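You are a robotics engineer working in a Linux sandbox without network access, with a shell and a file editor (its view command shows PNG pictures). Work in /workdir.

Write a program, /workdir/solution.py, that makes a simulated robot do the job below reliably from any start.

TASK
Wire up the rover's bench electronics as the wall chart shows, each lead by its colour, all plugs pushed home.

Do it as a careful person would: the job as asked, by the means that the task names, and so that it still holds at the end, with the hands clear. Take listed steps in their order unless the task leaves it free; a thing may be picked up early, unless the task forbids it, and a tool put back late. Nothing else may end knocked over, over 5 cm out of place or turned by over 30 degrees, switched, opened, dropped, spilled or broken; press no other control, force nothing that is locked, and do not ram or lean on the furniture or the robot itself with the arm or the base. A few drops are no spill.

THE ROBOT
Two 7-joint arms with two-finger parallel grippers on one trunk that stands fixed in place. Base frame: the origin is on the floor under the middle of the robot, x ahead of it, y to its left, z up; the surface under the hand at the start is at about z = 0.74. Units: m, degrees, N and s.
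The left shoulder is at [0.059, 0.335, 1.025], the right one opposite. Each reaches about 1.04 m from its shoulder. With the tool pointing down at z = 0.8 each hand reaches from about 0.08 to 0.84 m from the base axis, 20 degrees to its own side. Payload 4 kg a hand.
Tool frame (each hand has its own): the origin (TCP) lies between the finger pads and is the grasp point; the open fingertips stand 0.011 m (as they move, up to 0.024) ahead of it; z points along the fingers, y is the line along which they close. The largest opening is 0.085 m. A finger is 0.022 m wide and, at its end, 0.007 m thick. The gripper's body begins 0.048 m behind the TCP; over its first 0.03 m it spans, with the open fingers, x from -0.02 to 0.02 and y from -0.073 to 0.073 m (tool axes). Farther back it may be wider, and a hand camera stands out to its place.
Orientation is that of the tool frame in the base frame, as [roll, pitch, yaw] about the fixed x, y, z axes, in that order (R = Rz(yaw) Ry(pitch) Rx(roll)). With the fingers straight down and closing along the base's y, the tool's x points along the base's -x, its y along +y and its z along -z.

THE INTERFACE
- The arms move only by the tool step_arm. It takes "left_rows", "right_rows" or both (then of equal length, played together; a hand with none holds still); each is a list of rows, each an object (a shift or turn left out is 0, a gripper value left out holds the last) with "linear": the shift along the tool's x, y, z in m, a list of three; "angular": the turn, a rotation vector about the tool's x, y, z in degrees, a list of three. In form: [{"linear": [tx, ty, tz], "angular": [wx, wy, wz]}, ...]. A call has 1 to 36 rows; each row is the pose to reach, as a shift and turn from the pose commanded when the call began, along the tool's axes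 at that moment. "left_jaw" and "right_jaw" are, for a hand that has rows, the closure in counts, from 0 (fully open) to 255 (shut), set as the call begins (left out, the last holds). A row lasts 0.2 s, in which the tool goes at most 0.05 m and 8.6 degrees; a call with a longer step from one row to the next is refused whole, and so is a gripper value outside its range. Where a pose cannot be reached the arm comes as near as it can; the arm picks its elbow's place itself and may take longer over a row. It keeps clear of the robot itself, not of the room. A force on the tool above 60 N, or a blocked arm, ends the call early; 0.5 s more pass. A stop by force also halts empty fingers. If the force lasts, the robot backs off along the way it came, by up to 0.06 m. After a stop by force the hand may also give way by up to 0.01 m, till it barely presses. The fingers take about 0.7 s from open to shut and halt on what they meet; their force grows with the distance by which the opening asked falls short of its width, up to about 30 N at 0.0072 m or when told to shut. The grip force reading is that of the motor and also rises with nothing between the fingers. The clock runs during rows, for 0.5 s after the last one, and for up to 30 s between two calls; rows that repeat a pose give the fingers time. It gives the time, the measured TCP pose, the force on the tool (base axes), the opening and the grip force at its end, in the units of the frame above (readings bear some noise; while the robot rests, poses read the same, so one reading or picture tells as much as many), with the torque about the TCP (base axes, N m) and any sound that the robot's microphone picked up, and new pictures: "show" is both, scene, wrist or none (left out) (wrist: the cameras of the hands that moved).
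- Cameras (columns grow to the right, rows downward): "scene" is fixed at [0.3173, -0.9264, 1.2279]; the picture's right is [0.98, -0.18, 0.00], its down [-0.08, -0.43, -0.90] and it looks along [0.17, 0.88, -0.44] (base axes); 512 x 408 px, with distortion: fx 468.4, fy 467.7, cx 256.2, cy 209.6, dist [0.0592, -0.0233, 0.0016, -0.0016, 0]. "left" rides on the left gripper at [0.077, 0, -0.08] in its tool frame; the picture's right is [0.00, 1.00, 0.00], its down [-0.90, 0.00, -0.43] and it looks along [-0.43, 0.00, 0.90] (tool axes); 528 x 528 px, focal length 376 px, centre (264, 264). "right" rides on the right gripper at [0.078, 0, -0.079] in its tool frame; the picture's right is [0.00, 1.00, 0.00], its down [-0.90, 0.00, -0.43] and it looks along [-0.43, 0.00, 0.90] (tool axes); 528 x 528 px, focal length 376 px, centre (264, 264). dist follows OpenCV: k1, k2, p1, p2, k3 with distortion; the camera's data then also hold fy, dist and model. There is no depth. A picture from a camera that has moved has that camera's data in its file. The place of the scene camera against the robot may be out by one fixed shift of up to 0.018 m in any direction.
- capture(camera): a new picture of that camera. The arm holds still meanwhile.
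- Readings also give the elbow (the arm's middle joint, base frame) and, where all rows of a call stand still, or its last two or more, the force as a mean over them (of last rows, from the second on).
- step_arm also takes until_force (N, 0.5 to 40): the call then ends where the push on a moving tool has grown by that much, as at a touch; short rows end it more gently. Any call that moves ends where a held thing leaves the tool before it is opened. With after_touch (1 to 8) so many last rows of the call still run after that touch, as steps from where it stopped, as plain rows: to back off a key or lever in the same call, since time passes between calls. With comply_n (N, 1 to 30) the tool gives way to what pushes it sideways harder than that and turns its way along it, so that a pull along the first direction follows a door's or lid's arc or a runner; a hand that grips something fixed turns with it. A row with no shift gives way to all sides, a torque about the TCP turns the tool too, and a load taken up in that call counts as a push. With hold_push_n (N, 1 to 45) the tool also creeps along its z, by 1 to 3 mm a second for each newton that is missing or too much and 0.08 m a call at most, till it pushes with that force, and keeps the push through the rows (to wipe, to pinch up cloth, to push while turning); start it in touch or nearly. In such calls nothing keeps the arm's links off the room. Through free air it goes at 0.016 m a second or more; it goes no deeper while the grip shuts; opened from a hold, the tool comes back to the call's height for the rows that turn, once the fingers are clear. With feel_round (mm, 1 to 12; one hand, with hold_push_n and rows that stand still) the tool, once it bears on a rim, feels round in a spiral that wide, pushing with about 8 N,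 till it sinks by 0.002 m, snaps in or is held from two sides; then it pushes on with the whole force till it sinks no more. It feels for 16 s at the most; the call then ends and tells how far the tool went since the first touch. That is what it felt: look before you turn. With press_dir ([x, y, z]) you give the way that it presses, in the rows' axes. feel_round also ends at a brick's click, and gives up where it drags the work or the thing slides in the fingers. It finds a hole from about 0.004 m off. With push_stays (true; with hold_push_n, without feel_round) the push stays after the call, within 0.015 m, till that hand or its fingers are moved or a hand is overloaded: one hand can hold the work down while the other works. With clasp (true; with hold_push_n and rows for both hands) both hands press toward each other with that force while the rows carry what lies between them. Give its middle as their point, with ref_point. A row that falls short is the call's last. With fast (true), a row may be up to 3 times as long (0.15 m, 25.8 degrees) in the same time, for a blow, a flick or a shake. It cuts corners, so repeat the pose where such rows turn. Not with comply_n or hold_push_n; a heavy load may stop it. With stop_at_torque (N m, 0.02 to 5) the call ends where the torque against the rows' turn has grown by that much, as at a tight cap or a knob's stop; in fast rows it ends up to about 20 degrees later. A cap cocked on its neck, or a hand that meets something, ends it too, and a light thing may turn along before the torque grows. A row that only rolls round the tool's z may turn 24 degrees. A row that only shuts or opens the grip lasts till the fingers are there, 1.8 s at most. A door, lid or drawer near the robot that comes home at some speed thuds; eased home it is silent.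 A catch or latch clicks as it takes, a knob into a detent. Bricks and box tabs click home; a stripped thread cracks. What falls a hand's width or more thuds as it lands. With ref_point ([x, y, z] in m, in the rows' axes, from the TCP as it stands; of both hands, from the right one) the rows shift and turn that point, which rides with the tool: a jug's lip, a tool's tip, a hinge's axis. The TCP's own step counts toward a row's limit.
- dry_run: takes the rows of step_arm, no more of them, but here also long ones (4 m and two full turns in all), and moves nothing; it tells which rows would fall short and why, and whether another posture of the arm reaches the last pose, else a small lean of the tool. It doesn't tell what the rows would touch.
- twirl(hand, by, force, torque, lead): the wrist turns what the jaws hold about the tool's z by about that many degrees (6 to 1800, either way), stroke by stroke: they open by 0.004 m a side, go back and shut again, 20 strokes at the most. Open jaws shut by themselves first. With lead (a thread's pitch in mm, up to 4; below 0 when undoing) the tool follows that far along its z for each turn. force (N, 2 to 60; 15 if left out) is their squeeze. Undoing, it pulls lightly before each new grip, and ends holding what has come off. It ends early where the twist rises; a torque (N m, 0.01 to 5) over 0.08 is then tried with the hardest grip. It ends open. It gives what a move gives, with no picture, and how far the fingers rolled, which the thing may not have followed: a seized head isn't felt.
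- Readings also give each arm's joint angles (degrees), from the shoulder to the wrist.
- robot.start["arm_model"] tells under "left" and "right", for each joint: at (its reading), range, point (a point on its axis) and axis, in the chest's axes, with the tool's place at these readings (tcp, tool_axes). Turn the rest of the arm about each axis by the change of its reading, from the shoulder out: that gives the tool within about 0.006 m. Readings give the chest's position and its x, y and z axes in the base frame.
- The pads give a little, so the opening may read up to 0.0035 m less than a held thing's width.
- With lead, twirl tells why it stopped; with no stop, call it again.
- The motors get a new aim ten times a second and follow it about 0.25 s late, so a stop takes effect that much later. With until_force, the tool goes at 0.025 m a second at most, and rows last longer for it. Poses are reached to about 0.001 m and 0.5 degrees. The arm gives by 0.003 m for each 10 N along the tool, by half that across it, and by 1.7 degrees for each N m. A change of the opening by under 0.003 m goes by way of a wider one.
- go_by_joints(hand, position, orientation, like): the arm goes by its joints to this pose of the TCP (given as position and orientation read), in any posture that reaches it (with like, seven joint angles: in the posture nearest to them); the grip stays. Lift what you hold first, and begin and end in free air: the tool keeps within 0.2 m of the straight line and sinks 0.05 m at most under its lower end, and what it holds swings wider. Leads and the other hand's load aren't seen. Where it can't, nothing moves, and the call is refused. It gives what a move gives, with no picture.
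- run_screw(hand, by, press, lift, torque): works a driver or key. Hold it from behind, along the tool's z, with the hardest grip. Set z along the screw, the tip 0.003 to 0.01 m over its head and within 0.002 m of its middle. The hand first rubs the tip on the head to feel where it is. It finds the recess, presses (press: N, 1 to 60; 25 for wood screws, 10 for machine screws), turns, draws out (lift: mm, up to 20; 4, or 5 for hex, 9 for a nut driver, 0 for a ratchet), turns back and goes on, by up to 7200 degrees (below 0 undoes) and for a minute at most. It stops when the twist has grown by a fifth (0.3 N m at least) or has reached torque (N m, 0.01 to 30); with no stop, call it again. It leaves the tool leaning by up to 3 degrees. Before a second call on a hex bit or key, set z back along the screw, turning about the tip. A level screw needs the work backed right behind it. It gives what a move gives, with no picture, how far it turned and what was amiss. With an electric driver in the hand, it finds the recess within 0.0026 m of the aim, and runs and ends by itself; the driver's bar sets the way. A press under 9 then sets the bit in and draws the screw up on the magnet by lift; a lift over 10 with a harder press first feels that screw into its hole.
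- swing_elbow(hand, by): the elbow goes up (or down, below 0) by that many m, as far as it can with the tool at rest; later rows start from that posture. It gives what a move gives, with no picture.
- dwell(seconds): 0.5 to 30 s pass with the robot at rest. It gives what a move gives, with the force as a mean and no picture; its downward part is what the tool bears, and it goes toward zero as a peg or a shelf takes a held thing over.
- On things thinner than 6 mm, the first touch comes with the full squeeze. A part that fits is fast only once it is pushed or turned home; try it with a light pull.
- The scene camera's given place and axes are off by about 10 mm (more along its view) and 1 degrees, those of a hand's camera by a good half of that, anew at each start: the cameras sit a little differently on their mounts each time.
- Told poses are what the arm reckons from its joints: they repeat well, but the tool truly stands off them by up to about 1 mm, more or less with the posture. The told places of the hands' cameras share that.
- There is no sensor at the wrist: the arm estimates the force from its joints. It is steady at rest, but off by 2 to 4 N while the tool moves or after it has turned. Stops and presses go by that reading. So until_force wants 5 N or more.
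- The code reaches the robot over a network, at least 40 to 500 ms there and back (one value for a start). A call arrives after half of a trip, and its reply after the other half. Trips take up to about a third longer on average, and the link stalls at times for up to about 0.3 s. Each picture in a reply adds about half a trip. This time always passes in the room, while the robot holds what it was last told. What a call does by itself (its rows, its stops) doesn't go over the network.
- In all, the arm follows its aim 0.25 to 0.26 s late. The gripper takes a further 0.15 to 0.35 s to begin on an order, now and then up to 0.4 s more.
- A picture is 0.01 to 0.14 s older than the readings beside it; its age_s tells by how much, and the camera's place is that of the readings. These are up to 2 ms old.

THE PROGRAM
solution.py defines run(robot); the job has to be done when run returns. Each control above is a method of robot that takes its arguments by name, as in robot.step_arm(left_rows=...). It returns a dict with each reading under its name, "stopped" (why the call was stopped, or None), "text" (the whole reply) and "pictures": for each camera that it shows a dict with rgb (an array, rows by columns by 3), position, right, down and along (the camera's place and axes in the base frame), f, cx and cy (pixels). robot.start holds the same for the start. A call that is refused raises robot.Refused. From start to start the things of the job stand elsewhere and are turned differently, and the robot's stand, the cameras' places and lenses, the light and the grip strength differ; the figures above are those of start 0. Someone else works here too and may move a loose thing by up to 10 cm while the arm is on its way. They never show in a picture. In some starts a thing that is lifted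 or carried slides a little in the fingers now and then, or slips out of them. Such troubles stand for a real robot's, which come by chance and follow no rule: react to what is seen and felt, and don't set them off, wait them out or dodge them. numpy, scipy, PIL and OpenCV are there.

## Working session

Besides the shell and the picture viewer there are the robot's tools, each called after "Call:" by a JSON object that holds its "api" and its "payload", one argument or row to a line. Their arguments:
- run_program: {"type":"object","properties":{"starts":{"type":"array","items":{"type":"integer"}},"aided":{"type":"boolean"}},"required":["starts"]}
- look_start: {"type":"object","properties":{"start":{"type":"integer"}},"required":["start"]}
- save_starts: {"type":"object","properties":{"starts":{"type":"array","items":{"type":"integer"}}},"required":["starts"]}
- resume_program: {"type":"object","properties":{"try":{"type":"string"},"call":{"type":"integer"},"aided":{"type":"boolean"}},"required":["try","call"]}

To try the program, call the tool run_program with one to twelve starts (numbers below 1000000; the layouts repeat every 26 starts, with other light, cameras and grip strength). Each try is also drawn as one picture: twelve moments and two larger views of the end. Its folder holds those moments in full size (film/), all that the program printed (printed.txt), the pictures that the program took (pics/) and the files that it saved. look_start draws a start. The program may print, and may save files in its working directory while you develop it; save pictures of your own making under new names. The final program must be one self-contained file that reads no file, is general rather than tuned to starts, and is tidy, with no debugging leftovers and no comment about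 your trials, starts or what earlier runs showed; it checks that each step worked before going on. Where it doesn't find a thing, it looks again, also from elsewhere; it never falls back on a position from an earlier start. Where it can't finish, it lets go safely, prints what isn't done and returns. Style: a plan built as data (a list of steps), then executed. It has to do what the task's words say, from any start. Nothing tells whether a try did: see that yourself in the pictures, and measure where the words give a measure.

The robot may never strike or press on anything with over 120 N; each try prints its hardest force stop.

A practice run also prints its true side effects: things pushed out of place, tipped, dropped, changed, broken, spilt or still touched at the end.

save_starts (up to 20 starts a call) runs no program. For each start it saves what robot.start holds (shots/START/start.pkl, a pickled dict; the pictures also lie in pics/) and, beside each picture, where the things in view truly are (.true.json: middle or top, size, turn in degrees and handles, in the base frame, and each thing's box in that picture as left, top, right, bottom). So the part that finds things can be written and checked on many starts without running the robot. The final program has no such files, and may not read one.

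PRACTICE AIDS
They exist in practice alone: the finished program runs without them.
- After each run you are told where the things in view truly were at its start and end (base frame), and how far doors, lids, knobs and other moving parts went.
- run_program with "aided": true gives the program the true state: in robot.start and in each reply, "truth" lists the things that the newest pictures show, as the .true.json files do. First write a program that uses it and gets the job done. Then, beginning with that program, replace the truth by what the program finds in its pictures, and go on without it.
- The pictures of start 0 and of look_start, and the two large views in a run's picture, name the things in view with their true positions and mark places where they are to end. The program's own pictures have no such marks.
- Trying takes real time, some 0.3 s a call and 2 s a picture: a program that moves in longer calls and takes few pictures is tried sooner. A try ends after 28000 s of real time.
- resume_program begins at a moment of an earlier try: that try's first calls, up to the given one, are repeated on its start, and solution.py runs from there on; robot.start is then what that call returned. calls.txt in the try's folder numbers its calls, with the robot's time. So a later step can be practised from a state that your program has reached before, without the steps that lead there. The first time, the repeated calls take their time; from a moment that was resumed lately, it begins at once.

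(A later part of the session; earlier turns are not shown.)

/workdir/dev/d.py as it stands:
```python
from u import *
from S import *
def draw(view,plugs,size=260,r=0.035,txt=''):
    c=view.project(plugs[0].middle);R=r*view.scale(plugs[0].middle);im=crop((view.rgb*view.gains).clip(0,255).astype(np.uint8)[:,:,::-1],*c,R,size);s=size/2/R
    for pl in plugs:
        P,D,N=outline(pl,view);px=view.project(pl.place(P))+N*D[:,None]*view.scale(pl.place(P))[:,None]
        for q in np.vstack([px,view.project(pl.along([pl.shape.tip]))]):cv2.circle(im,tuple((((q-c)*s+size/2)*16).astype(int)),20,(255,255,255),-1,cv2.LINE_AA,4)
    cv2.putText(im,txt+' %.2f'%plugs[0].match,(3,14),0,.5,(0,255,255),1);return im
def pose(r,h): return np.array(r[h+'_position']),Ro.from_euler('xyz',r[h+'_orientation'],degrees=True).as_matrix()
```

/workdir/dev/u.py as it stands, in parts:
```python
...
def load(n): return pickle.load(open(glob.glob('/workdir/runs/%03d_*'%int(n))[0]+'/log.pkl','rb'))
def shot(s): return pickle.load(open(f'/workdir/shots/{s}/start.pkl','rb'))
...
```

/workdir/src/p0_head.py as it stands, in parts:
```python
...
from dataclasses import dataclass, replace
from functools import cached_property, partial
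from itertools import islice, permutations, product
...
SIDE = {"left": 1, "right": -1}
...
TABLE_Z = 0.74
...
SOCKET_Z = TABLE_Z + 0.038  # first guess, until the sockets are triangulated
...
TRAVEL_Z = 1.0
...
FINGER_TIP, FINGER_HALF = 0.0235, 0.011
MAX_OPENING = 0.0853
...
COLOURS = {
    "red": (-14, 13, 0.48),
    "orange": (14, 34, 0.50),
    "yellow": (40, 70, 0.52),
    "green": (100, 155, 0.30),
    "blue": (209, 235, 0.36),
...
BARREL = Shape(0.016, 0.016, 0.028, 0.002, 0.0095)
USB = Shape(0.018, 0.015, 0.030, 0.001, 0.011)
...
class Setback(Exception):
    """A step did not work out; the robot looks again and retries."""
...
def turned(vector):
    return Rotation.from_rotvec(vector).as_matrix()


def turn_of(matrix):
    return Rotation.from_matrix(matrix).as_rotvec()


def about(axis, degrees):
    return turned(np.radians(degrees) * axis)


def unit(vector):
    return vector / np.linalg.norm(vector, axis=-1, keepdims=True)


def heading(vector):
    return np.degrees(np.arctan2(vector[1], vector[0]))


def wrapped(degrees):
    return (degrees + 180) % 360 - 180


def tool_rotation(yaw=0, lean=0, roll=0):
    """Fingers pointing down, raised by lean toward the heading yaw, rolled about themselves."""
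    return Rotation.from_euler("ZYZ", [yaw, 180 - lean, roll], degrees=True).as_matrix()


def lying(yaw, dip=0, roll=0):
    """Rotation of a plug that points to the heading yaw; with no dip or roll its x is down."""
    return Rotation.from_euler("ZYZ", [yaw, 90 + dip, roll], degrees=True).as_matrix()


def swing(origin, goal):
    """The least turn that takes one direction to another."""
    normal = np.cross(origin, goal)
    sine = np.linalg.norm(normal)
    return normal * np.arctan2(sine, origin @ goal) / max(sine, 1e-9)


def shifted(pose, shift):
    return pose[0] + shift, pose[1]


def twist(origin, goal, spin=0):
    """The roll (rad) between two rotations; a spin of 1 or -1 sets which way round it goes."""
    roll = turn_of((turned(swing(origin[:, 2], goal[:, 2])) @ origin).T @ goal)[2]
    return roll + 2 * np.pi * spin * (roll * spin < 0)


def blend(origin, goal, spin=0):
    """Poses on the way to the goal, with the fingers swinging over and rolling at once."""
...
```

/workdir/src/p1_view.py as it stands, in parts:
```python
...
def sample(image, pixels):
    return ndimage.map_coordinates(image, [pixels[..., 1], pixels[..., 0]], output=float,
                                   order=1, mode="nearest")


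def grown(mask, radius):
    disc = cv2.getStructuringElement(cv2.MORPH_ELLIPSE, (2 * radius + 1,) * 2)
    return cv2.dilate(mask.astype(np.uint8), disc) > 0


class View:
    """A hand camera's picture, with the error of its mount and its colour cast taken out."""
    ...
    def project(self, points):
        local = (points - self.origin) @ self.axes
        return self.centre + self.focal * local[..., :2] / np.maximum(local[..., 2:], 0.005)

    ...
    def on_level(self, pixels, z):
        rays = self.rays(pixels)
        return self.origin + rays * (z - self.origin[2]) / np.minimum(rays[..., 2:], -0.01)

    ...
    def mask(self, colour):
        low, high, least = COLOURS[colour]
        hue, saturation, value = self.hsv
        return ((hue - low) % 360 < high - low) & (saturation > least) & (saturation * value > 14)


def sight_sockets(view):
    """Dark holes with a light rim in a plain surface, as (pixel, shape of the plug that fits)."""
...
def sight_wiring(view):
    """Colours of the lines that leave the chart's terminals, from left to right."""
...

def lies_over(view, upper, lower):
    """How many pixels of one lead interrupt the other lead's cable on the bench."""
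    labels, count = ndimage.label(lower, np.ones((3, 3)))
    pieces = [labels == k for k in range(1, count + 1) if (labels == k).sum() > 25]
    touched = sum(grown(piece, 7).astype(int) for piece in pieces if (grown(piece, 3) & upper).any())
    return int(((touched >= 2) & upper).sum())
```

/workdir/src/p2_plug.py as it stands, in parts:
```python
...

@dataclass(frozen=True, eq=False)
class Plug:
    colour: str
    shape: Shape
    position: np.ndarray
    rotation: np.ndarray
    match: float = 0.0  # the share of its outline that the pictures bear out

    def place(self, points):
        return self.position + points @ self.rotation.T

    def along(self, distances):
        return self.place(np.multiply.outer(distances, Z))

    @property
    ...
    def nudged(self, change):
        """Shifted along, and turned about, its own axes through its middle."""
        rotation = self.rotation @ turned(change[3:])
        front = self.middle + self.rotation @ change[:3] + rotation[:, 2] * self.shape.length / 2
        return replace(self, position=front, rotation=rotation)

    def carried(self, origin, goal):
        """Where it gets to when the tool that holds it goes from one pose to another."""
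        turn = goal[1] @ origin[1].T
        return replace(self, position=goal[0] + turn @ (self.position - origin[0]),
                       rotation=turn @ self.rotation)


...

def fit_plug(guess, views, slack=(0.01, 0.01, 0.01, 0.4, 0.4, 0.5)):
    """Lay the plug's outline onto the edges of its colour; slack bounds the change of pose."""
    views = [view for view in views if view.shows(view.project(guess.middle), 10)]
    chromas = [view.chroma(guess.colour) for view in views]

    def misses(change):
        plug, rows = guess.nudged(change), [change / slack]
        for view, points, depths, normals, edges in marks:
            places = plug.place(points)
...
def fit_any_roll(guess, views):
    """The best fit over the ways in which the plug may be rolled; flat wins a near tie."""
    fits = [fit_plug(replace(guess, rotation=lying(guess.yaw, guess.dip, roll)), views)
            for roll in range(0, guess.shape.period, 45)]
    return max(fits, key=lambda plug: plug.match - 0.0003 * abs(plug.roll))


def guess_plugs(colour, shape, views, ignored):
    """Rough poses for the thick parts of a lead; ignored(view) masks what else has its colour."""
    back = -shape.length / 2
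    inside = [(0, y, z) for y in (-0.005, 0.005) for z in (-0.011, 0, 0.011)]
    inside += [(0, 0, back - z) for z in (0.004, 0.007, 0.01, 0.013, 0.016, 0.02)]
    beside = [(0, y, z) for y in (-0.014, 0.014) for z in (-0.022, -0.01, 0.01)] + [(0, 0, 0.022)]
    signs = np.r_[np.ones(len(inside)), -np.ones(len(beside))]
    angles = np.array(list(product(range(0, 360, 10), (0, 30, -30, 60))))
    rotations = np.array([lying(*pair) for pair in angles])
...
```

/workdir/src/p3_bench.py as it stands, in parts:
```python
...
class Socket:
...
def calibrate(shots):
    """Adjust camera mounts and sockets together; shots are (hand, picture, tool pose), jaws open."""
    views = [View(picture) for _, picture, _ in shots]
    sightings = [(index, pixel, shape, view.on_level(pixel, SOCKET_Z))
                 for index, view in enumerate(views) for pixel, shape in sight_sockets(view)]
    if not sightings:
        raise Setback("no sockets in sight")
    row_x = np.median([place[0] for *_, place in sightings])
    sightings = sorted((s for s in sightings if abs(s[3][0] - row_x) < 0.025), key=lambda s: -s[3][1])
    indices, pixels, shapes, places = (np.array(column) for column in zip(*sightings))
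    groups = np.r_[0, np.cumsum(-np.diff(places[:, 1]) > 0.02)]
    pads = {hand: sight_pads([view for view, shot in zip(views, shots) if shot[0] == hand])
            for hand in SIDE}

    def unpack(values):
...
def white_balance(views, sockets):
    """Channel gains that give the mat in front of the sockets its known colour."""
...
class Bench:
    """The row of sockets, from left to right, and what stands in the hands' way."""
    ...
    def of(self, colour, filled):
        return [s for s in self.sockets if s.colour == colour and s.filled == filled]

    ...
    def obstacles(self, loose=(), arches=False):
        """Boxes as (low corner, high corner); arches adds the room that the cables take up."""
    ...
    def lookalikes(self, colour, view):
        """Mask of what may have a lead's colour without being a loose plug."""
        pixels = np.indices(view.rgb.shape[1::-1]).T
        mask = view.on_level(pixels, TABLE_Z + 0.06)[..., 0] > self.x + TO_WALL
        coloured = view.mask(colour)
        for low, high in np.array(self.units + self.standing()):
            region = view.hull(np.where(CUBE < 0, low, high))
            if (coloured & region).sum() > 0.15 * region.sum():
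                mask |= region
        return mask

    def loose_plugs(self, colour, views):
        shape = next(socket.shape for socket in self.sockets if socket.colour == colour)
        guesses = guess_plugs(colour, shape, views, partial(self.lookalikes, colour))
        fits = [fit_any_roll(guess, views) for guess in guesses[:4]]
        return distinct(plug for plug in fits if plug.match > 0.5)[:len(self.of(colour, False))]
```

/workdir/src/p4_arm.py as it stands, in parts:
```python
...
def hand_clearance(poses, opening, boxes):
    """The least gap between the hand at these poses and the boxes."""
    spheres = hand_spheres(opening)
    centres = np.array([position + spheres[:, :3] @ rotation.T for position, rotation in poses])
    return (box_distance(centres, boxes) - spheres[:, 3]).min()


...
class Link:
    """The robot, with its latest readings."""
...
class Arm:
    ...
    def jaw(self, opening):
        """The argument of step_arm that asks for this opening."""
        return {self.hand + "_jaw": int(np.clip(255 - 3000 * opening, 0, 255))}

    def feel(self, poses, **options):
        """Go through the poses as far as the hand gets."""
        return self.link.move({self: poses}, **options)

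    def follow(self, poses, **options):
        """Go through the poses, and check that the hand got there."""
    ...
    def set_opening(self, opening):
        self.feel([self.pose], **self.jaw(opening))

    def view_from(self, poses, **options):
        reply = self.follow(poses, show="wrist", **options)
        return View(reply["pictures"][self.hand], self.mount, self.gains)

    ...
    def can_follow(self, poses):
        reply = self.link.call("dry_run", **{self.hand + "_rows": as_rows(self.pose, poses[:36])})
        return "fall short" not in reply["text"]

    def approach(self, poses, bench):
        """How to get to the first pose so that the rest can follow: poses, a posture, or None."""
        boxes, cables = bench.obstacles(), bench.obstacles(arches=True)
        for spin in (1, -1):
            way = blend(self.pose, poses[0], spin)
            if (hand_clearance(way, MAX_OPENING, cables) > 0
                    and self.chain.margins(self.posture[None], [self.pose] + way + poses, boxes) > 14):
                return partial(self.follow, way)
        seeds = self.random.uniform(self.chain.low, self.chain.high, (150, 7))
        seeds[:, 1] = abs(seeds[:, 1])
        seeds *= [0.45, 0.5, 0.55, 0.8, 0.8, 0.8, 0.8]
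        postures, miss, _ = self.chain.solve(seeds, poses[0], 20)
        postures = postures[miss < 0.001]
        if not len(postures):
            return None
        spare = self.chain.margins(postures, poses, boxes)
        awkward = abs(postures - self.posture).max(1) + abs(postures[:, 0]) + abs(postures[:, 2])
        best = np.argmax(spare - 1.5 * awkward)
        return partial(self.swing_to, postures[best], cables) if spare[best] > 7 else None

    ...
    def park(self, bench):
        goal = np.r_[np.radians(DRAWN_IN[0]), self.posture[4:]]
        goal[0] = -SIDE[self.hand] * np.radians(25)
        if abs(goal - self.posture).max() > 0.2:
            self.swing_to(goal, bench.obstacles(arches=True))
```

View /workdir/v/a.jpg

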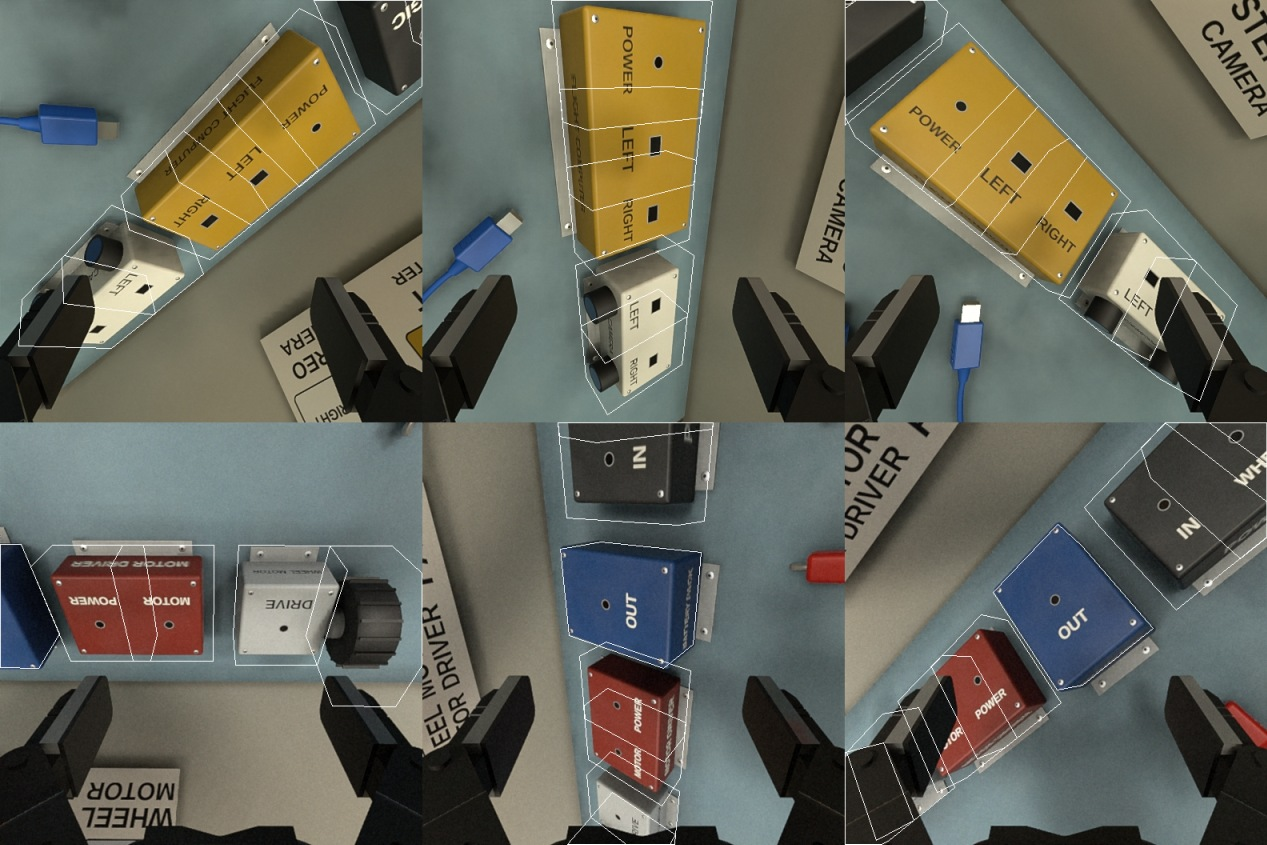

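```bash
cd /workdir; python3 - <<'E'
s=open('src/p4_arm.py').read()
s=s.replace("goal[0] = -SIDE[self.hand] * np.radians(25)","goal[0] = np.radians(25) * SIDE[self.hand] * self.chain.axes[0, 2]")
s=s.replace('''"""How to get to the first pose so that the rest can follow: poses, a posture, or None."""''','''"""A function that takes the arm to the first pose, fit to follow the rest; or None."""''')
open('src/p4_arm.py','w').write(s)
s=open('src/p3_bench.py').read()
s=s.replace("                mask |= region\n","                mask |= grown(region, 3)\n")
open('src/p3_bench.py','w').write(s)
E
cat > src/p5_move.py <<'E'
# ---------------------------------------------------------------- planning one plug's move

def grip_pose(plug, slant, gap=0.0015):
    """The tool slanting toward the plug's tip, fingers short of its front face and off the mat."""
    lean = slant - plug.dip
    frame = lying(plug.yaw, plug.dip)
    sine, cosine = np.sin(np.radians(slant)), np.cos(np.radians(slant))
    position = plug.position - frame @ [FINGER_TIP * cosine - 0.007, 0,
                                        FINGER_TIP * sine + FINGER_HALF * cosine + 0.005]
    rotation = tool_rotation(plug.yaw, lean)
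    lowest = position[2] + FINGER_TIP * rotation[2, 2] - FINGER_HALF * abs(rotation[2, 0])
    return position + Z * max(0, TABLE_Z + gap - lowest), rotation


def seat_pose(plug, grip, socket, yaw, row_yaw):
    """Where the tool stands, heading about for yaw, when the plug that it grips is home."""
    held = grip[1].T @ plug.rotation
    rotation = tool_rotation(yaw, 70, 180)
    rotation = turned(swing(rotation @ held[:, 2], -Z)) @ rotation
    if plug.shape is USB:
        rotation = about(Z, 90 - (heading(rotation @ held[:, 1]) - row_yaw) % 180) @ rotation
    return socket.position - rotation @ grip[1].T @ (plug.position - grip[0]), rotation


def drawn_back(seat, back, up, droop):
    """A pose short of the seat and above it, with the fingers drooping by some degrees."""
    ahead = unit(seat[1][:, 2] * [1, 1, 0])
    return seat[0] - back * ahead + up * Z, about(np.cross(Z, ahead), droop) @ seat[1]


def overhead(pose):
    return shifted(pose, Z * max(0, TRAVEL_Z - pose[0][2]))


def way_in(seat):
    return [drawn_back(seat, 0.06, 0.06, 30), drawn_back(seat, 0.015, 0.035, 5)]


def way_out(seat):
    return [drawn_back(seat, 0.028, 0.012, 3), drawn_back(seat, 0.06, 0.05, 30),
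            overhead(drawn_back(seat, 0.09, 0, 45))]


@dataclass(frozen=True, eq=False)
class Move:
    """One way to take a plug into a socket or, failing that, to a better place on the mat."""
    arm: Arm
    plug: Plug
    goal: object  # a Socket, or the Plug as it is to lie
    slant: float
    yaw: float = 0
    spin: int = 0
    opening: float = 0.032

    @property
    def grip(self):
        return grip_pose(self.plug, self.slant)

    @property
    def hover(self):
        return shifted(self.grip, 0.045 * Z)

    def release(self, bench):
        if isinstance(self.goal, Socket):
            return seat_pose(self.plug, self.grip, self.goal, self.yaw, bench.yaw)
        turn = self.goal.rotation @ self.plug.rotation.T
        return self.goal.position + turn @ (self.grip[0] - self.plug.position), turn @ self.grip[1]

    def carry(self, bench):
        """From the grip to the pose at which the plug is looked at, or let down."""
        lifted, release = shifted(self.grip, 0.07 * Z), self.release(bench)
        near = way_in(release)[0] if isinstance(self.goal, Socket) else shifted(release, 0.05 * Z)
        return [lifted] + blend(lifted, near, self.spin)

    def poses(self, bench):
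        release = self.release(bench)
        if isinstance(self.goal, Socket):
            finish = way_in(release)[1:] + [release] + way_out(release)
        else:
            finish = [release, overhead(release)]
        return [overhead(self.grip), self.grip] + self.carry(bench) + finish


def insertions(arms, plugs, bench):
    """The ways to get one of a lead's loose plugs into a socket, with their costs.

    The first plug turns toward the second, which then stays flat on the mat.
    """
    sockets = bench.of(plugs[0].colour, False)
    middle = np.mean([plug.middle for plug in plugs], 0)
    yaws = (0,) if plugs[0].shape is USB else (0, -20, 20, -40, 40)
    for arm, plug, socket, slant, yaw, spin in product(arms, plugs, sockets, (20, 12, 30), yaws, (1, -1)):
        if plug.shape is USB and abs(plug.roll) > 40:
            continue
        move = Move(arm, plug, socket, slant, yaw, spin)
        cost = (abs(slant - 20) / 25 + abs(yaw) / 80 - SIDE[arm.hand] * socket.position[1]
                + abs(twist(move.grip[1], move.release(bench)[1], spin)) / np.pi)
        if len(plugs) == 2:
            on_left = np.cross(plug.rotation[:, 2], plug.middle - middle)[2] > 0
            cost += 2 * (on_left != (spin > 0)) + 0.6 * (on_left != (socket is sockets[0]))
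            cost += 5 * (middle[0] - plug.middle[0])
        yield cost, move


def relayings(arms, plugs, bench):
    """The ways to lay a plug down afresh: on the open mat, and tipped onto its flat side."""
    anchor = (bench.of(plugs[0].colour, True) or bench.of(plugs[0].colour, False))[0].position
    for arm, plug, bearing, slant, way in product(arms, plugs, (180, 150, -150), (0, -20, 20, -40), (1, -1)):
        on_edge = plug.shape is USB and abs(plug.roll) > 40
        spot = anchor + 0.22 * about(Z, bearing) @ X
        spot[2] = TABLE_Z + (0.021 if on_edge else 0.013)
        yaw = bearing if bench.of(plug.colour, True) else plug.yaw
        goal = replace(plug, position=spot, rotation=lying(yaw, 0, way * 50 * on_edge))
        level = replace(plug, rotation=lying(plug.yaw, plug.dip))
        cost = abs(wrapped(yaw - plug.yaw)) / 90 + abs(slant) / 40 - SIDE[arm.hand] * spot[1]
        yield cost + 0.3 * arm.random.random(), Move(arm, level, goal, slant)


def choose_move(arms, plugs, others, bench):
    """The cheapest move that is clear and in reach, and the function that readies its arm."""
    @cache
    def boxes(plug):
        return bench.obstacles([other for other in others + plugs
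                                if np.linalg.norm(other.middle - plug.middle) > 0.01])

    def clear(move, gap):
        if hand_clearance([move.grip, move.hover], move.opening, boxes(move.plug)) < gap:
            return False
        poses = move.poses(bench)
        return move.arm.chain.spans(poses) and hand_clearance(poses, 0.024, bench.obstacles()) > gap

    for gap, ways, opening in product((0.001, -0.004), (insertions, relayings), (0.032, 0.024)):
        ranked = sorted(ways(arms, plugs, bench), key=lambda pair: pair[0])
        moves = (replace(move, opening=opening) for _, move in ranked)
        for move in islice((move for move in moves if clear(move, gap)), 10):
            approach = move.arm.approach(move.poses(bench), bench)
            if approach:
                return move, approach
    raise Setback(f"no {plugs[0].colour} plug can be gripped where it lies")
E
cat > src/p6_job.py <<'E'
# ---------------------------------------------------------------- the job

class Job:
    def __init__(self, robot):
        self.link = Link(robot)
        self.left, self.right = self.arms = [Arm(self.link, hand) for hand in SIDE]
        self.working = None  # the arm that is out over the bench
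        self.bench = None
        self.shots = []
        self.order = []
        self.last_seen = {}  # for each colour, where its loose plugs were last seen
        self.keep_shots(robot.start)

    # Finding out what is where.

    def keep_shots(self, reply):
        self.shots += [(arm.hand, reply["pictures"][arm.hand], arm.pose) for arm in self.arms]

    def views(self, shots):
        arms = {arm.hand: arm for arm in self.arms}
        return [View(picture, arms[hand].mount, arms[hand].gains) for hand, picture, _ in shots]

    def look_with_both(self, x, y, z, apart, lean=0):
        paths = {arm: [(np.array([x, y + SIDE[arm.hand] * apart / 2, z]), tool_rotation(0, lean))]
                 for arm in self.arms}
        self.keep_shots(self.link.move(paths, show="wrist"))

    def survey(self, attempt):
        """Find the sockets, and calibrate the cameras on them."""
        for y in (-0.15, 0.1):
            self.look_with_both(0.44 + 0.02 * attempt, y, 1.06, 0.48)
        places = np.array([socket.position for socket in calibrate(self.shots)[1]])
        if not len(places):
            raise Setback("no sockets in sight")
        x, y = np.median(places[:, 0]), (places[0, 1] + places[-1, 1]) / 2
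        for offset in np.linspace(0.18, -0.18, 4 + attempt):
            self.look_with_both(x - 0.06, y + offset, 0.9, 0.38, 15)
        mounts, sockets = calibrate(self.shots)
        for arm in self.arms:
            arm.mount = mounts[arm.hand]
            arm.gains = white_balance(self.views(s for s in self.shots if s[0] == arm.hand), sockets)
        self.bench = Bench(sockets)
        if len(sockets) != 2 * len(COLOURS):
            raise Setback(f"{len(sockets)} sockets found")

    def find_leads(self, attempt):
        """Note where the leads lie, and order them so that none is pulled from under another."""
        bench = self.bench
        for offset in (-0.18, -0.06, 0.06, 0.18):
            self.look_with_both(bench.x - 0.24 + 0.02 * attempt, bench.y + offset, 1.05, 0.46)
        views = self.views(self.shots[-8:])
        covers = Counter()
        for view in views:
            masks = {colour: view.mask(colour) & ~bench.lookalikes(colour, view) for colour in COLOURS}
            for upper, lower in permutations(COLOURS, 2):
                covers[upper, lower] += lies_over(masks[upper], masks[lower])
        self.lead_views, self.covers = views, covers

    def read_chart(self, attempt):
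        bench = self.bench
        arm = self.take_out(self.left if bench.y > 0 else self.right)
        pose = np.array([bench.x - 0.22 - 0.02 * attempt, bench.y, 1.15]), tool_rotation(0, 45)
        wiring = sight_wiring(arm.view_from([pose]))
        if len(wiring) != len(bench.sockets):
            raise Setback("the chart can't be read")
        for socket, colour in zip(bench.sockets, wiring):
            socket.colour = colour
        if any(len({socket.shape for socket in bench.of(colour, False)}) > 1 for colour in wiring):
            raise Setback("the chart joins sockets of different kinds")
        spans = {}
        for colour in set(wiring):
            first, second = (socket.position for socket in bench.of(colour, False))
            plugs = bench.loose_plugs(colour, self.lead_views)
            self.last_seen[colour] = np.mean([p.middle for p in plugs] or [first - 0.18 * X], 0)
            spans[colour] = np.linalg.norm(first - second)
        while spans:
            self.order.append(min(spans, key=lambda lower: spans[lower] + sum(
                max(0, self.covers[upper, lower] - self.covers[lower, upper]) for upper in spans)))
            del spans[self.order[-1]]

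    def take_out(self, arm):
        """Make this the working arm; the other one gets out of its way."""
        for other in self.arms:
            if other is not arm:
                other.park(self.bench)
        self.working = arm
        return arm

    def look_at(self, spot, lean=0):
        """Two views from above, side by side."""
        arm = self.working
        if SIDE[arm.hand] * spot[1] < -0.04:
            arm = self.take_out(self.left if spot[1] > 0 else self.right)
        target = np.array([min(spot[0], self.bench.x - 0.06), spot[1], TABLE_Z])
        rotations = [tool_rotation(0, lean + more, roll) for more in (0, 18) for roll in range(0, 360, 60)]
        for rotation in sorted(rotations, key=lambda r: np.linalg.norm(turn_of(r.T @ arm.pose[1]))):
            sides = (-0.06, 0.06) if arm.pose[0][1] < spot[1] else (0.06, -0.06)
            poses = [(target - 0.27 * rotation[:, 2] + side * Y, rotation) for side in sides]
            approach = (arm.chain.spans(poses)
                        and hand_clearance(poses, MAX_OPENING, self.bench.obstacles()) > 0.015
                        and arm.approach(poses, self.bench))
            if approach:
                approach()
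                return [arm.view_from([pose], **arm.jaw(MAX_OPENING)) for pose in poses]
        return []

    def find_plugs(self, colour, attempt):
        """The lead's loose plugs and the views that show them; looks elsewhere if need be."""
        seen = self.last_seen[colour]
        sockets = np.mean([s.position for s in self.bench.sockets if s.colour == colour], 0)
        aside = min(attempt, 1) * 0.04 * about(Z, 130 * attempt) @ X
        spots = [seen, sockets - 0.08 * X, sockets - 0.25 * X, sockets - 0.12 * X + 0.25 * Y,
                 sockets - 0.12 * X - 0.25 * Y]
        for spot in spots:
            views = self.look_at(spot + aside)
            plugs = self.bench.loose_plugs(colour, views)
            if plugs:
                self.last_seen[colour] = np.mean([plug.middle for plug in plugs], 0)
                return plugs, views
        raise Setback(f"no loose {colour} plug in sight")

    # Handling a plug.

    def plug_in(self, colour, count, attempt):
        """See to it that count plugs of the lead are home."""
        bench = self.bench
        while len(bench.of(colour, True)) < count:
            plugs, views = self.find_plugs(colour, attempt)
            others = [plug for other in self.order if other != colour and bench.of(other, False)
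                      for plug in bench.loose_plugs(other, views)]
            move, approach = choose_move(self.arms, plugs, others, bench)
            self.take_out(move.arm)
            approach()
            move, held = self.pick_up(move, views)
            self.last_seen[colour] = max(
                (plug.middle for plug in plugs), key=lambda p: np.linalg.norm(p - move.plug.middle))
            if not isinstance(move.goal, Socket):
                self.lay_down(move)
                raise Setback(f"a {colour} plug had to be laid down afresh")
            self.insert(move, held)
            trailing = self.last_seen[colour] - move.goal.position
            self.last_seen[colour] = move.goal.position + trailing * min(1, 0.24 / np.linalg.norm(trailing))

    def pick_up(self, move, views):
        """Look again from close by, grip the plug and carry it; gives the move and the held plug."""
        arm, bench = move.arm, self.bench
        near = [arm.view_from([shifted(move.grip, 0.11 * Z)], **arm.jaw(move.opening))]
        for _ in range(3):
            plug = fit_any_roll(move.plug, views + near)
            if fit_plug(plug, near[-1:], PINNED).match < 0.35:
                raise Setback(f"the {plug.colour} plug is not where it was")
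            move = replace(move, plug=plug)
            if np.linalg.norm(arm.pose[0] - move.hover[0]) < 0.004:
                break
            near.append(arm.view_from([move.hover]))
        if isinstance(move.goal, Socket) and plug.shape is USB and abs(plug.roll) > 50:
            raise Setback(f"the {plug.colour} plug lies on its edge")
        move = replace(move, plug=replace(plug, rotation=lying(plug.yaw, plug.dip)))
        if not arm.can_follow(move.poses(bench)[1:-1]):
            raise Setback(f"the {arm.hand} arm would fall short")
        grip = grip_pose(plug, move.slant, 0.005 if cable_beside(plug, near[-1]) else 0.0015)
        arm.follow([shifted(grip, 0.02 * Z)], stride=0.015)
        arm.feel([grip], until_force=8)
        if np.linalg.norm(arm.pose[0] - grip[0]) > 0.004:
            raise Setback(f"something is in the way beside the {plug.colour} plug")
        arm.set_opening(0)
        self.check_grip(arm, plug)
        gripped = arm.pose
        centred = move.plug.nudged(np.r_[0, (gripped[0] - plug.middle) @ gripped[1][:, 1], 0, 0, 0, 0])
        arm.follow(move.carry(bench), stride=0.025)
        return move, centred.carried(gripped, arm.pose)

    @staticmethod
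    def check_grip(arm, plug):
        if not plug.shape.height - 0.003 < arm.opening < plug.shape.width + 0.005:
            raise Setback(f"the {plug.colour} plug is not in the fingers")

    def insert(self, move, held):
        arm, socket, bench = move.arm, move.goal, self.bench
        for attempt in range(3):
            self.check_grip(arm, held)
            held, seen_at = fit_held(held, arm.view()), arm.pose
            seat = seat_pose(held, seen_at, socket, move.yaw, bench.yaw)
            if hand_clearance([seat], arm.opening, bench.obstacles()) < -0.002:
                break
            above = Z * (held.shape.tip + 0.004)
            view = arm.view_from(way_in(seat)[1:] + [shifted(seat, above)], stride=0.015)
            held, seen_at = fit_held(held.carried(seen_at, arm.pose), view), arm.pose
            seat = seat_pose(held, seen_at, socket, move.yaw, bench.yaw)
            arm.follow([shifted(seat, above)])
            self.check_grip(arm, held)
            if self.press_home(arm, seat):
                socket.filled = True
                arm.set_opening(0.03)
                arm.follow(way_out(arm.pose), stride=0.03)
                return
            arm.follow([shifted(arm.pose, above)] + way_in(seat)[::-1], stride=0.015)
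            held = held.carried(seen_at, arm.pose)
        arm.follow(move.carry(bench)[::-1], stride=0.025)
        self.lay_down(replace(move, goal=move.plug))
        raise Setback(f"the {held.colour} plug did not go home")

    @staticmethod
    def press_home(arm, seat):
        """Press the plug down, feeling for the hole; whether it snapped in or withstands a pull."""
        down = (-Z @ arm.pose[1]).tolist()
        reply = arm.feel([arm.pose] * 10, hold_push_n=20, feel_round=5, press_dir=down)
        if "snap" in str(reply.get("heard")):
            return True
        if arm.pose[0][2] > seat[0][2] + 0.005:
            return False
        reply = arm.feel([arm.pose] * 8, hold_push_n=28, comply_n=4, press_dir=down)
        if "snap" in str(reply.get("heard")):
            return True
        return False

    def lay_down(self, move):
        arm = move.arm
        arm.feel([move.release(self.bench)], until_force=6)
        arm.set_opening(0.03)
        self.last_seen[move.plug.colour] = move.goal.middle

    def recover(self):
        """Let go, low over the mat, and rise clear of the bench."""
        for arm in self.arms:
            if arm.pose[0][2] < TRAVEL_Z - 0.03:
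                arm.set_opening(max(arm.opening, 0.032))
                back = shifted(arm.pose, -0.025 * arm.pose[1][:, 2])
                upright = turned(0.6 * swing(back[1][:, 2], -Z)) @ back[1]
                arm.feel([back, overhead((back[0], upright))], stride=0.03)

    def inspect(self, attempt):
        """Look along the row: a socket whose hole shows has no plug in it."""
        bench = self.bench
        for offset in np.array([0.27, 0, -0.27]) * SIDE[self.working.hand]:
            for view in self.look_at([bench.x, bench.y + offset], 10):
                for pixel, _ in sight_sockets(view):
                    for socket in bench.sockets:
                        if np.linalg.norm(view.project(socket.position) - pixel) < 5:
                            socket.filled = False

    def withdraw(self, attempt):
        for arm in self.arms:
            arm.park(self.bench)


@dataclass(frozen=True)
class Step:
    name: str
    action: Callable  # takes the number of the attempt, and raises Setback if it did not work
    tries: int = 3


def execute(plan, job):
    """Carry out the steps; whether all of them worked."""
    failed = False
    for step in plan:
        for attempt in range(step.tries):
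            try:
                if attempt or failed:
                    job.recover()
                step.action(attempt)
                break
            except Setback as setback:
                print(f"{step.name}: {setback}")
        else:
            failed = True
    return not failed


def run(robot):
    job = Job(robot)
    preparation = [Step("find the sockets", job.survey), Step("find the leads", job.find_leads),
                   Step("read the chart", job.read_chart)]
    if not all(execute([step], job) for step in preparation):
        print("Not done: no lead is plugged in.")
        return
    wiring = [Step(f"plug in end {end} of the {colour} lead", partial(job.plug_in, colour, end), 4)
              for colour in job.order for end in (1, 2)]
    check = [Step("check the sockets", job.inspect)]
    execute(wiring + check + [Step("take the hands away", job.withdraw)], job)
    missing = [socket.colour for socket in job.bench.sockets if not socket.filled]
    print(f"Not done: plugs not home: {', '.join(missing)}." if missing else "All plugs are home.")
E
python3 - <<'E'
s=open('/workdir/src/p2_plug.py').read()
s=s.replace("def fit_plug(guess, views, slack=(0.01, 0.01, 0.01, 0.4, 0.4, 0.5)):","def fit_plug(guess, views, slack=LOOSE):")
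s=s.replace('''@dataclass(frozen=True, eq=False)
class Plug:''','''# How far a fit may move a plug: along (m) and about (rad) its x, y and z.
LOOSE = (0.01, 0.01, 0.01, 0.4, 0.4, 0.5)
GRIPPED = (0.0015, 0.001, 0.0015, 0.01, 0.05, 0.02)
PINNED = (0.0003, 0.0003, 0.0003, 0.01, 0.01, 0.01)


@dataclass(frozen=True, eq=False)
class Plug:''')
s=s.replace('''def guess_plugs(''','''def fit_held(expected, view):
    """The plug between the fingers; it may have slid or pivoted on the pads."""
    best = fit_plug(expected, [view], GRIPPED)
    if best.match < 0.7:
        for across, along, pivot in product((-0.004, 0.004), (-0.004, 0.004), (-0.35, 0, 0.35)):
            slid = fit_plug(expected.nudged(np.r_[across, 0, along, 0, pivot, 0]), [view], GRIPPED)
            if slid.match > max(0.6, best.match + 0.08):
                best = slid
    return fit_plug(best, [view], GRIPPED) if best.match > 0.5 else expected


def cable_beside(plug, view):
    """Whether another lead runs where the fingertips come down."""
    probes = np.array(list(product([0.005], (-0.02, -0.016, -0.012, 0.012, 0.016, 0.02),
                                   np.arange(-0.03, 0, 0.003))))
    pixels = view.project(plug.position + probes @ lying(plug.yaw, plug.dip).T)
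    cables = np.any([view.mask(colour) for colour in COLOURS if colour != plug.colour], 0)
    return sample(cables, pixels).sum() > 2


def guess_plugs(''')
open('/workdir/src/p2_plug.py','w').write(s)
s=open('/workdir/src/p0_head.py').read()
s=s.replace("import cached_property, partial","import cache, cached_property, partial")
open('/workdir/src/p0_head.py','w').write(s)
s=open('/workdir/src/p1_view.py').read()
a=s.index('def lies_over')
s=s[:a]+'''def lies_over(upper, lower):
    """How many pixels of one lead's mask interrupt the other lead's cable."""
    labels, _ = ndimage.label(lower, np.ones((3, 3)))
    pieces = [labels == label for label in np.unique(labels[lower & grown(upper, 3)])]
    touched = sum(grown(piece, 7).astype(int) for piece in pieces if piece.sum() > 25)
    return int(((touched >= 2) & upper).sum())
'''
open('/workdir/src/p1_view.py','w').write(s)
E
cat > dev/t8.py <<'E'
from d import *
import time,types
class Rb:
    Refused=Exception
for st in range(26):
    s=shot(st);Rb.start=s;job=Job(Rb)
    tr={}
    for f in glob.glob(f'shots/{st}/pics/*.true.json'):
        T=json.load(open(f));T=T if isinstance(T,list) else T['things']
        for q in T:tr[q['name'],tuple(q.get('centre',()))]=q
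    P=np.array([View(p).on_level(uv,SOCKET_Z) for h,p in s['pictures'].items() if h!='scene' for uv,_ in sight_sockets(View(p))])
    U=[View(p).on_level(uv,SOCKET_Z)[1] for h,p in s['pictures'].items() if h!='scene' for uv,sh in sight_sockets(View(p)) if sh is USB]
    ys=np.array([ 0.4151,0.323,0.2671,0.1701,0.0771,0.0252,-0.0268,-0.1079,-0.1599,-0.212,-0.2962,-0.3643]);zs=[.781,.777,.777,.786,.777,.777,.777,.777,.777,.777,.785,.785]
    o=min(np.arange(-.2,.12,.002),key=lambda o:np.minimum(abs(P[:,1,None]-ys-o).min(1),.015).sum());xs=np.median(P[:,0])
    W=('purple', 'purple', 'orange', 'red', 'red', 'orange', 'yellow', 'yellow', 'blue', 'green', 'blue', 'green')
    B=Bench([Socket(np.array([xs,y+o,z]),USB if i>7 else BARREL,W[i]) for i,(y,z) in enumerate(zip(ys,zs))])
    pl=[]
    for (n,c),q in tr.items():
        if n.endswith(' plug'):
            col=n.split()[0];R=lying(q['yaw']-90);pl.append(Plug(col,USB if col in('blue','green') else BARREL,np.array(c)+R[:,2]*.0153,R))
    out=[];t=time.time()
    for col in COLOURS:
        ps=[p for p in pl if p.colour==col]
        if not ps:continue
        try:
            m,a=choose_move(job.arms,ps,[p for p in pl if p.colour!=col],B)
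            out.append('%s:%s%s%s,%d,%d,%+d%s'%(col[0],m.arm.hand[0],'LR'[int(m.plug.middle[1]<np.mean([p.middle[1] for p in ps]))],'LR'[B.of(col,False).index(m.goal)],m.slant,m.yaw,m.spin,'n'*(m.opening<.03)) if isinstance(m.goal,Socket) else col+' RELAY')
        except Setback as e: out.append(col+' FAIL')
    print(st,round(xs,3),round(B.y,2),'%.0fs'%(time.time()-t),*out)
E
./py dev/t8.py
```

```text
0 0.639 -0.07 1s r:rRR,20,0,-1 o:rRR,20,0,-1 y:rRR,20,0,-1 b:rRR,20,0,-1 p:lRR,20,0,-1
1 0.69 -0.03 1s r:lLL,20,0,+1 o:lLL,20,0,+1 y:rRR,20,0,-1 b:rRR,20,0,-1 p:lRR,20,0,-1
2 0.69 0.07 1s r:lLL,20,0,+1 o:lRR,20,0,-1 y:lLL,20,0,+1 b:rRR,20,0,-1 p:lLL,20,20,+1
3 0.681 -0.07 1s r:rRR,20,0,-1 o:rRR,20,0,-1 y:rRR,20,0,-1 b:rRR,20,0,-1 p:lRR,20,0,-1
4 0.678 -0.03 1s r:lLL,20,0,+1 o:lLL,20,0,+1 y:rRR,20,0,-1 b:rRR,20,0,-1 p:lRR,20,0,-1
5 0.636 -0.07 1s r:lLL,20,0,+1 o:rRR,20,0,-1 y:rRR,20,0,-1 b:rLL,20,0,+1 p:lRR,20,-20,-1
6 0.691 -0.12 1s r:lLL,20,0,+1 o:lLL,20,0,+1 y:rRR,20,0,-1 b:rRR,20,0,-1 p:lLL,20,20,+1
7 0.736 -0.08 1s r:rRR,20,0,-1 o:rRR,20,0,-1 y:rRR,20,0,-1 b:rRR,20,0,-1 p:lRR,20,0,-1
8 0.736 -0.07 1s r:lLL,20,0,+1 o:rRR,20,0,-1 y:rRR,20,0,-1 b:rRR,20,0,-1 p:lLL,20,20,+1
9 0.687 0.02 1s r:lRR,20,0,-1 o:lLL,20,0,+1 y:rRR,20,0,-1 b:rRR,20,0,-1 p:lLL,20,20,+1
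10 0.679 0.02 1s r:lLL,20,0,+1 o:lLL,20,0,+1 y:rRR,20,0,-1 b:rRR,20,0,-1 p:lRR,20,0,-1
11 0.64 0.03 1s r:lLL,20,0,+1 o:lLL,20,0,+1 y:rRR,20,0,-1 b:rRR,20,0,-1 p:lLL,20,20,+1
12 0.682 0.02 1s r:lRR,20,0,-1 o:lRR,20,0,-1 y:rRR,20,0,-1 b:rLL,20,0,+1 p:lLL,20,20,+1
13 0.684 -0.07 1s r:lLL,20,0,+1 o:lLL,20,0,+1 y:rRR,20,0,-1 b:rRR,20,0,-1 p:lLL,20,20,+1
14 0.684 -0.13 1s r:lLL,20,0,+1 o:lLL,20,0,+1 y:rLL,20,0,+1 b:rRR,20,0,-1 p:lRR,20,0,-1
15 0.638 -0.08 1s r:lLL,20,0,+1 o:lLL,20,0,+1 y:rLL,20,0,+1 b:rRR,20,0,-1 p:lLL,20,20,+1
16 0.636 0.02 1s r:lLL,20,0,+1 o:lLL,20,0,+1 y:rLL,20,0,+1 b:rRR,20,0,-1 p:lLL,20,20,+1
17 0.683 -0.08 1s r:lLL,20,0,+1 o:lLL,20,0,+1 y:rLL,20,0,+1 b:rRR,20,0,-1 p:lRR,20,0,-1
18 0.687 -0.13 1s r:rRR,20,0,-1 o:rRR,20,0,-1 y:rLL,20,0,+1 b:rRR,20,0,-1 p:lRR,20,0,-1
19 0.746 -0.07 1s r:rRR,20,0,-1 o:rRR,20,0,-1 y:rLL,20,0,+1 b:rRR,20,0,-1 p:lRR,20,0,-1
20 0.721 -0.03 1s r:lRR,20,0,-1 o:rRR,20,0,-1 y:rRR,20,0,-1 b:rLL,20,0,+1 p:lRR,20,0,-1
21 0.681 -0.08 1s r:lLL,20,0,+1 o:lLL,20,0,+1 y:rLL,20,0,+1 b:rLL,20,0,+1 p:lLL,20,20,+1
22 0.744 0.02 1s r:lRR,20,0,-1 o:lLL,20,0,+1 y:rRR,20,0,-1 b:rLL,20,0,+1 p:lRR,20,0,-1
23 0.633 0.03 1s r:lLL,20,0,+1 o:lLL,20,0,+1 y:rRR,20,0,-1 b:rRR,20,0,-1 p:lLL,20,20,+1
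24 0.674 -0.12 1s r:rRR,20,0,-1 o:rRR,20,0,-1 y:rRR,20,0,-1 b:rRR,20,0,-1 p:lRR,20,0,-1
25 0.637 0.02 1s r:lRR,20,0,-1 o:lLL,20,0,+1 y:rRR,20,0,-1 b:rRR,20,0,-1 p:lLL,20,20,+1
```

```bash
cd /workdir; df -h . | tail -1; ls runs/010_start11 runs/010_start11/pics | head -24 | tr '\n' ' '; du -sh runs/010_start11/*; head -5 runs/010_start11/calls.txt | cut -c1-200
cat > dev/tail.py <<'E'


# ---- development logging
import pickle, traceback, time
np.set_printoptions(precision=3, suppress=True, linewidth=200)
LOG, PICS, STATE = [], [], {}
def note(kind, text='', **data):
    job = STATE.get('job')
    clock = job.link.readings['clock'] if job else 0
    LOG.append(dict(kind=kind, text=text, clock=clock, pic=len(PICS), **data))
def pdict(p): return dict(colour=p.colour, usb=p.shape is USB, position=p.position, rotation=p.rotation, match=p.match)
def ptext(p): return '%s %s yaw %.0f dip %.0f roll %.0f m %.2f' % (p.colour, p.middle, p.yaw, p.dip, p.roll, p.match)
def vid(v): return next(i for i, p in enumerate(PICS) if p['rgb'] is v.rgb)
class Spy:
    def __init__(s, robot):
        s.robot, s.start, s.Refused, s.n = robot, robot.start, robot.Refused, 0
        s.keep('start', {}, robot.start)
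    def keep(s, name, args, reply):
        for cam, p in (reply.get('pictures') or {}).items(): PICS.append(dict(p, camera=cam, call=s.n))
        note('call', name, n=s.n, args={k: (len(v) if k.endswith('rows') else v) for k, v in args.items()}, reply={k: v for k, v in reply.items() if k != 'pictures'})
    def __getattr__(s, name):
        def call(**args):
            reply = getattr(s.robot, name)(**args); s.n += 1
            s.keep(name, args, reply); return reply
        return call
def wrap(owner, name, after):
    old = owner[name] if isinstance(owner, dict) else getattr(owner, name)
    def new(*a, **k):
        r = old(*a, **k); after(r, *a, **k); return r
    if isinstance(owner, dict): owner[name] = new
    else: setattr(owner, name, new)
G = globals()
wrap(Job, '__init__', lambda r, job, *a: STATE.update(job=job))
wrap(Job, 'find_plugs', lambda r, *a, **k: note('found', '; '.join(map(ptext, r[0])), plugs=[pdict(p) for p in r[0]], views=[vid(v) for v in r[1]]))
wrap(G, 'choose_move', lambda r, *a, **k: note('move', '%s %s -> %s %s slant %d yaw %d spin %d open %.3f by %s' % (r[0].arm.hand, ptext(r[0].plug), type(r[0].goal).__name__, r[0].goal.position, r[0].slant, r[0].yaw, r[0].spin, r[0].opening, r[1].func.__name__)))
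wrap(G, 'cable_beside', lambda r, p, v: note('hover', ptext(p) + ' cable %s' % r, plugs=[pdict(p)], views=[vid(v)]))
wrap(G, 'fit_held', lambda r, e, v, *a: note('held', 'shift %s turn %s m %.2f' % (((r.middle - e.middle) @ e.rotation * 1e3).round(1), np.degrees(turn_of(e.rotation.T @ r.rotation)).round(1), r.match if r is not e else -1), plugs=[pdict(r)], expected=pdict(e), views=[vid(v)]))
_print, _run = print, run
def print(*a): note('print', ' '.join(map(str, a)))
def run(robot):
    try: _run(Spy(robot))
    except BaseException: note('print', traceback.format_exc())
    job = STATE['job']
    for p in PICS: p['rgb'] = cv2.imencode('.png', p['rgb'])[1].tobytes()
    pickle.dump(dict(log=LOG, pics=PICS, cal={a.hand: (a.mount, a.gains) for a in job.arms}, order=job.order,
        sockets=[(s.position, s.shape is USB, s.colour, s.filled) for s in job.bench.sockets] if job.bench else []), open('log.pkl', 'wb'))
    _print([e['text'] for e in LOG if e['kind'] == 'print'][-1][-400:])
E
cat > build.sh <<'E'
#!/bin/bash
# ./build.sh [extra files...]: concatenates the sources (and extras) into solution.py
cd /workdir; python3 - "$@" <<'P'
import glob,sys
s="\n\n\n".join(open(f).read().strip() for f in sorted(glob.glob('src/p*.py')))+"\n"
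for f in sys.argv[1:]: s+=open(f).read()
compile(s,'solution.py','exec');open('solution.py','w').write(s);print(s.count('\n'),'lines')
P
E
chmod +x build.sh
cat > dev/few.py <<'E'
wrap(Job, 'read_chart', lambda r, job, *a: setattr(job, 'order', job.order[:2]))
E
./build.sh dev/tail.py dev/few.py; python3 -m pyflakes solution.py 2>&1 | head; python3 --version
```

```text
/dev/vda        252G  1.7G   80G   3% /
runs/010_start11: calls.txt film film.png log.pkl pics printed.txt solution.py  runs/010_start11/pics: 000_left.json 000_left.png 000_right.json 000_right.png 000_scene.json 000_scene.png 001_left.json 001_left.png 001_right.json 001_right.png 002_left.json 002_left.png 002_right.json 002_right.png 4.0K	runs/010_start11/calls.txt
2.8M	runs/010_start11/film
1.2M	runs/010_start11/film.png
25M	runs/010_start11/log.pkl
9.3M	runs/010_start11/pics
16K	runs/010_start11/printed.txt
16K	runs/010_start11/solution.py
1 2.3 s step_arm
2 4.5 s step_arm
3 6.5 s step_arm
4 8.1 s step_arm
5 9.7 s step_arm
1340 lines
python3.13: No module named pyflakes
Python 3.13.15
```

Call:
{"api": "run_program", "payload": {
  "starts": [1,22],
  "aided": true
}}

```text
start 1: the program ran to its end; ended at 291 s after 130 calls; force stops 0; side effects: none; picture: runs/011_start1/film.png
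truly, at the start (base frame, m): purple patch lead middle [0.339, 0.334, 0.739]; purple plug middle [0.44, 0.386, 0.748], turned 97.0 degrees; purple plug middle [0.449, 0.306, 0.748], turned 97.0 degrees; orange patch lead middle [0.438, 0.195, 0.743]; orange plug middle [0.546, 0.231, 0.748], turned 88.0 degrees; orange plug middle [0.543, 0.151, 0.748], turned 88.0 degrees; red patch lead middle [0.44, -0.043, 0.744]; red plug middle [0.549, -0.009, 0.748], turned 86.0 degrees; red plug middle [0.545, -0.089, 0.748], turned 87.0 degrees; yellow patch lead middle [0.46, -0.086, 0.743]; yellow plug middle [0.569, -0.051, 0.748], turned 87.0 degrees; yellow plug middle [0.565, -0.131, 0.748], turned 88.0 degrees; blue patch lead middle [0.365, -0.167, 0.742]; blue plug middle [0.469, -0.118, 0.748], turned 95.0 degrees; blue plug middle [0.477, -0.197, 0.747], turned 95.0 degrees; green patch lead middle [0.352, -0.356, 0.741]
truly, at the end (base frame, m): purple patch lead middle [0.675, 0.271, 0.84]; purple plug middle [0.683, 0.365, 0.796], turned 20.0 degrees; purple plug middle [0.683, 0.273, 0.792], turned -91.0 degrees; orange patch lead middle [0.438, 0.195, 0.743]; orange plug middle [0.546, 0.231, 0.748], turned 88.0 degrees; orange plug middle [0.543, 0.151, 0.748], turned 88.0 degrees; red patch lead middle [0.441, -0.044, 0.744]; red plug middle [0.549, -0.009, 0.748], turned 86.0 degrees; red plug middle [0.545, -0.089, 0.748], turned 87.0 degrees; yellow patch lead middle [0.461, -0.09, 0.743]; yellow plug middle [0.569, -0.051, 0.748], turned 87.0 degrees; yellow plug middle [0.566, -0.132, 0.748], turned 97.0 degrees; blue patch lead middle [0.681, -0.327, 0.82]; blue plug middle [0.683, -0.21, 0.79], turned -90.0 degrees; blue plug middle [0.684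, -0.346, 0.799], turned -90.0 degrees; green patch lead middle [0.352, -0.356, 0.741]
Not done: plugs not home: orange, red, red, orange, yellow, yellow, green, green.

start 22: the program ran to its end; ended at 572 s after 234 calls; force stops 0; side effects: none; picture: runs/011_start22/film.png
truly, at the start (base frame, m): purple patch lead middle [0.516, 0.271, 0.743]; purple plug middle [0.612, 0.332, 0.748], turned 103.0 degrees; purple plug middle [0.629, 0.254, 0.748], turned 103.0 degrees; orange patch lead middle [0.401, 0.151, 0.741]; orange plug middle [0.499, 0.209, 0.748], turned 101.0 degrees; orange plug middle [0.514, 0.131, 0.748], turned 101.0 degrees; red patch lead middle [0.491, 0.062, 0.743]; red plug middle [0.588, 0.122, 0.748], turned 101.0 degrees; red plug middle [0.604, 0.043, 0.748], turned 101.0 degrees; yellow patch lead middle [0.472, -0.099, 0.744]; yellow plug middle [0.548, -0.013, 0.748], turned 118.0 degrees; yellow plug middle [0.585, -0.084, 0.748], turned 117.0 degrees; blue patch lead middle [0.477, -0.169, 0.744]; blue plug middle [0.593, -0.163, 0.748], turned 74.0 degrees; blue plug middle [0.569, -0.239, 0.747], turned 72.0 degrees; green patch lead middle [0.46, -0.382, 0.743]
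truly, at the end (base frame, m): purple patch lead middle [0.655, 0.355, 0.754]; purple plug middle [0.708, 0.509, 0.748], turned 161.0 degrees; purple plug middle [0.643, 0.257, 0.755], turned -121.0 degrees; orange patch lead middle [0.401, 0.151, 0.741]; orange plug middle [0.499, 0.209, 0.748], turned 101.0 degrees; orange plug middle [0.514, 0.13, 0.748], turned 100.0 degrees; red patch lead middle [0.491, 0.062, 0.743]; red plug middle [0.588, 0.122, 0.748], turned 101.0 degrees; red plug middle [0.604, 0.043, 0.748], turned 101.0 degrees; yellow patch lead middle [0.69, -0.133, 0.782]; yellow plug middle [0.733, -0.108, 0.792], turned -91.0 degrees; yellow plug middle [0.681, -0.067, 0.757], turned -127.0 degrees; blue patch lead middle [0.597, -0.154, 0.744]; blue plug middle [0.657, -0.255, 0.748], turned 12.0 degrees; blue plug middle [0.579, -0.265, 0.747], turned 18.0 degrees; green patch lead middle [0.46, -0.382, 0.743]
Not done: plugs not home: purple, purple, orange, red, red, orange, yellow, blue, green, blue, green.
```

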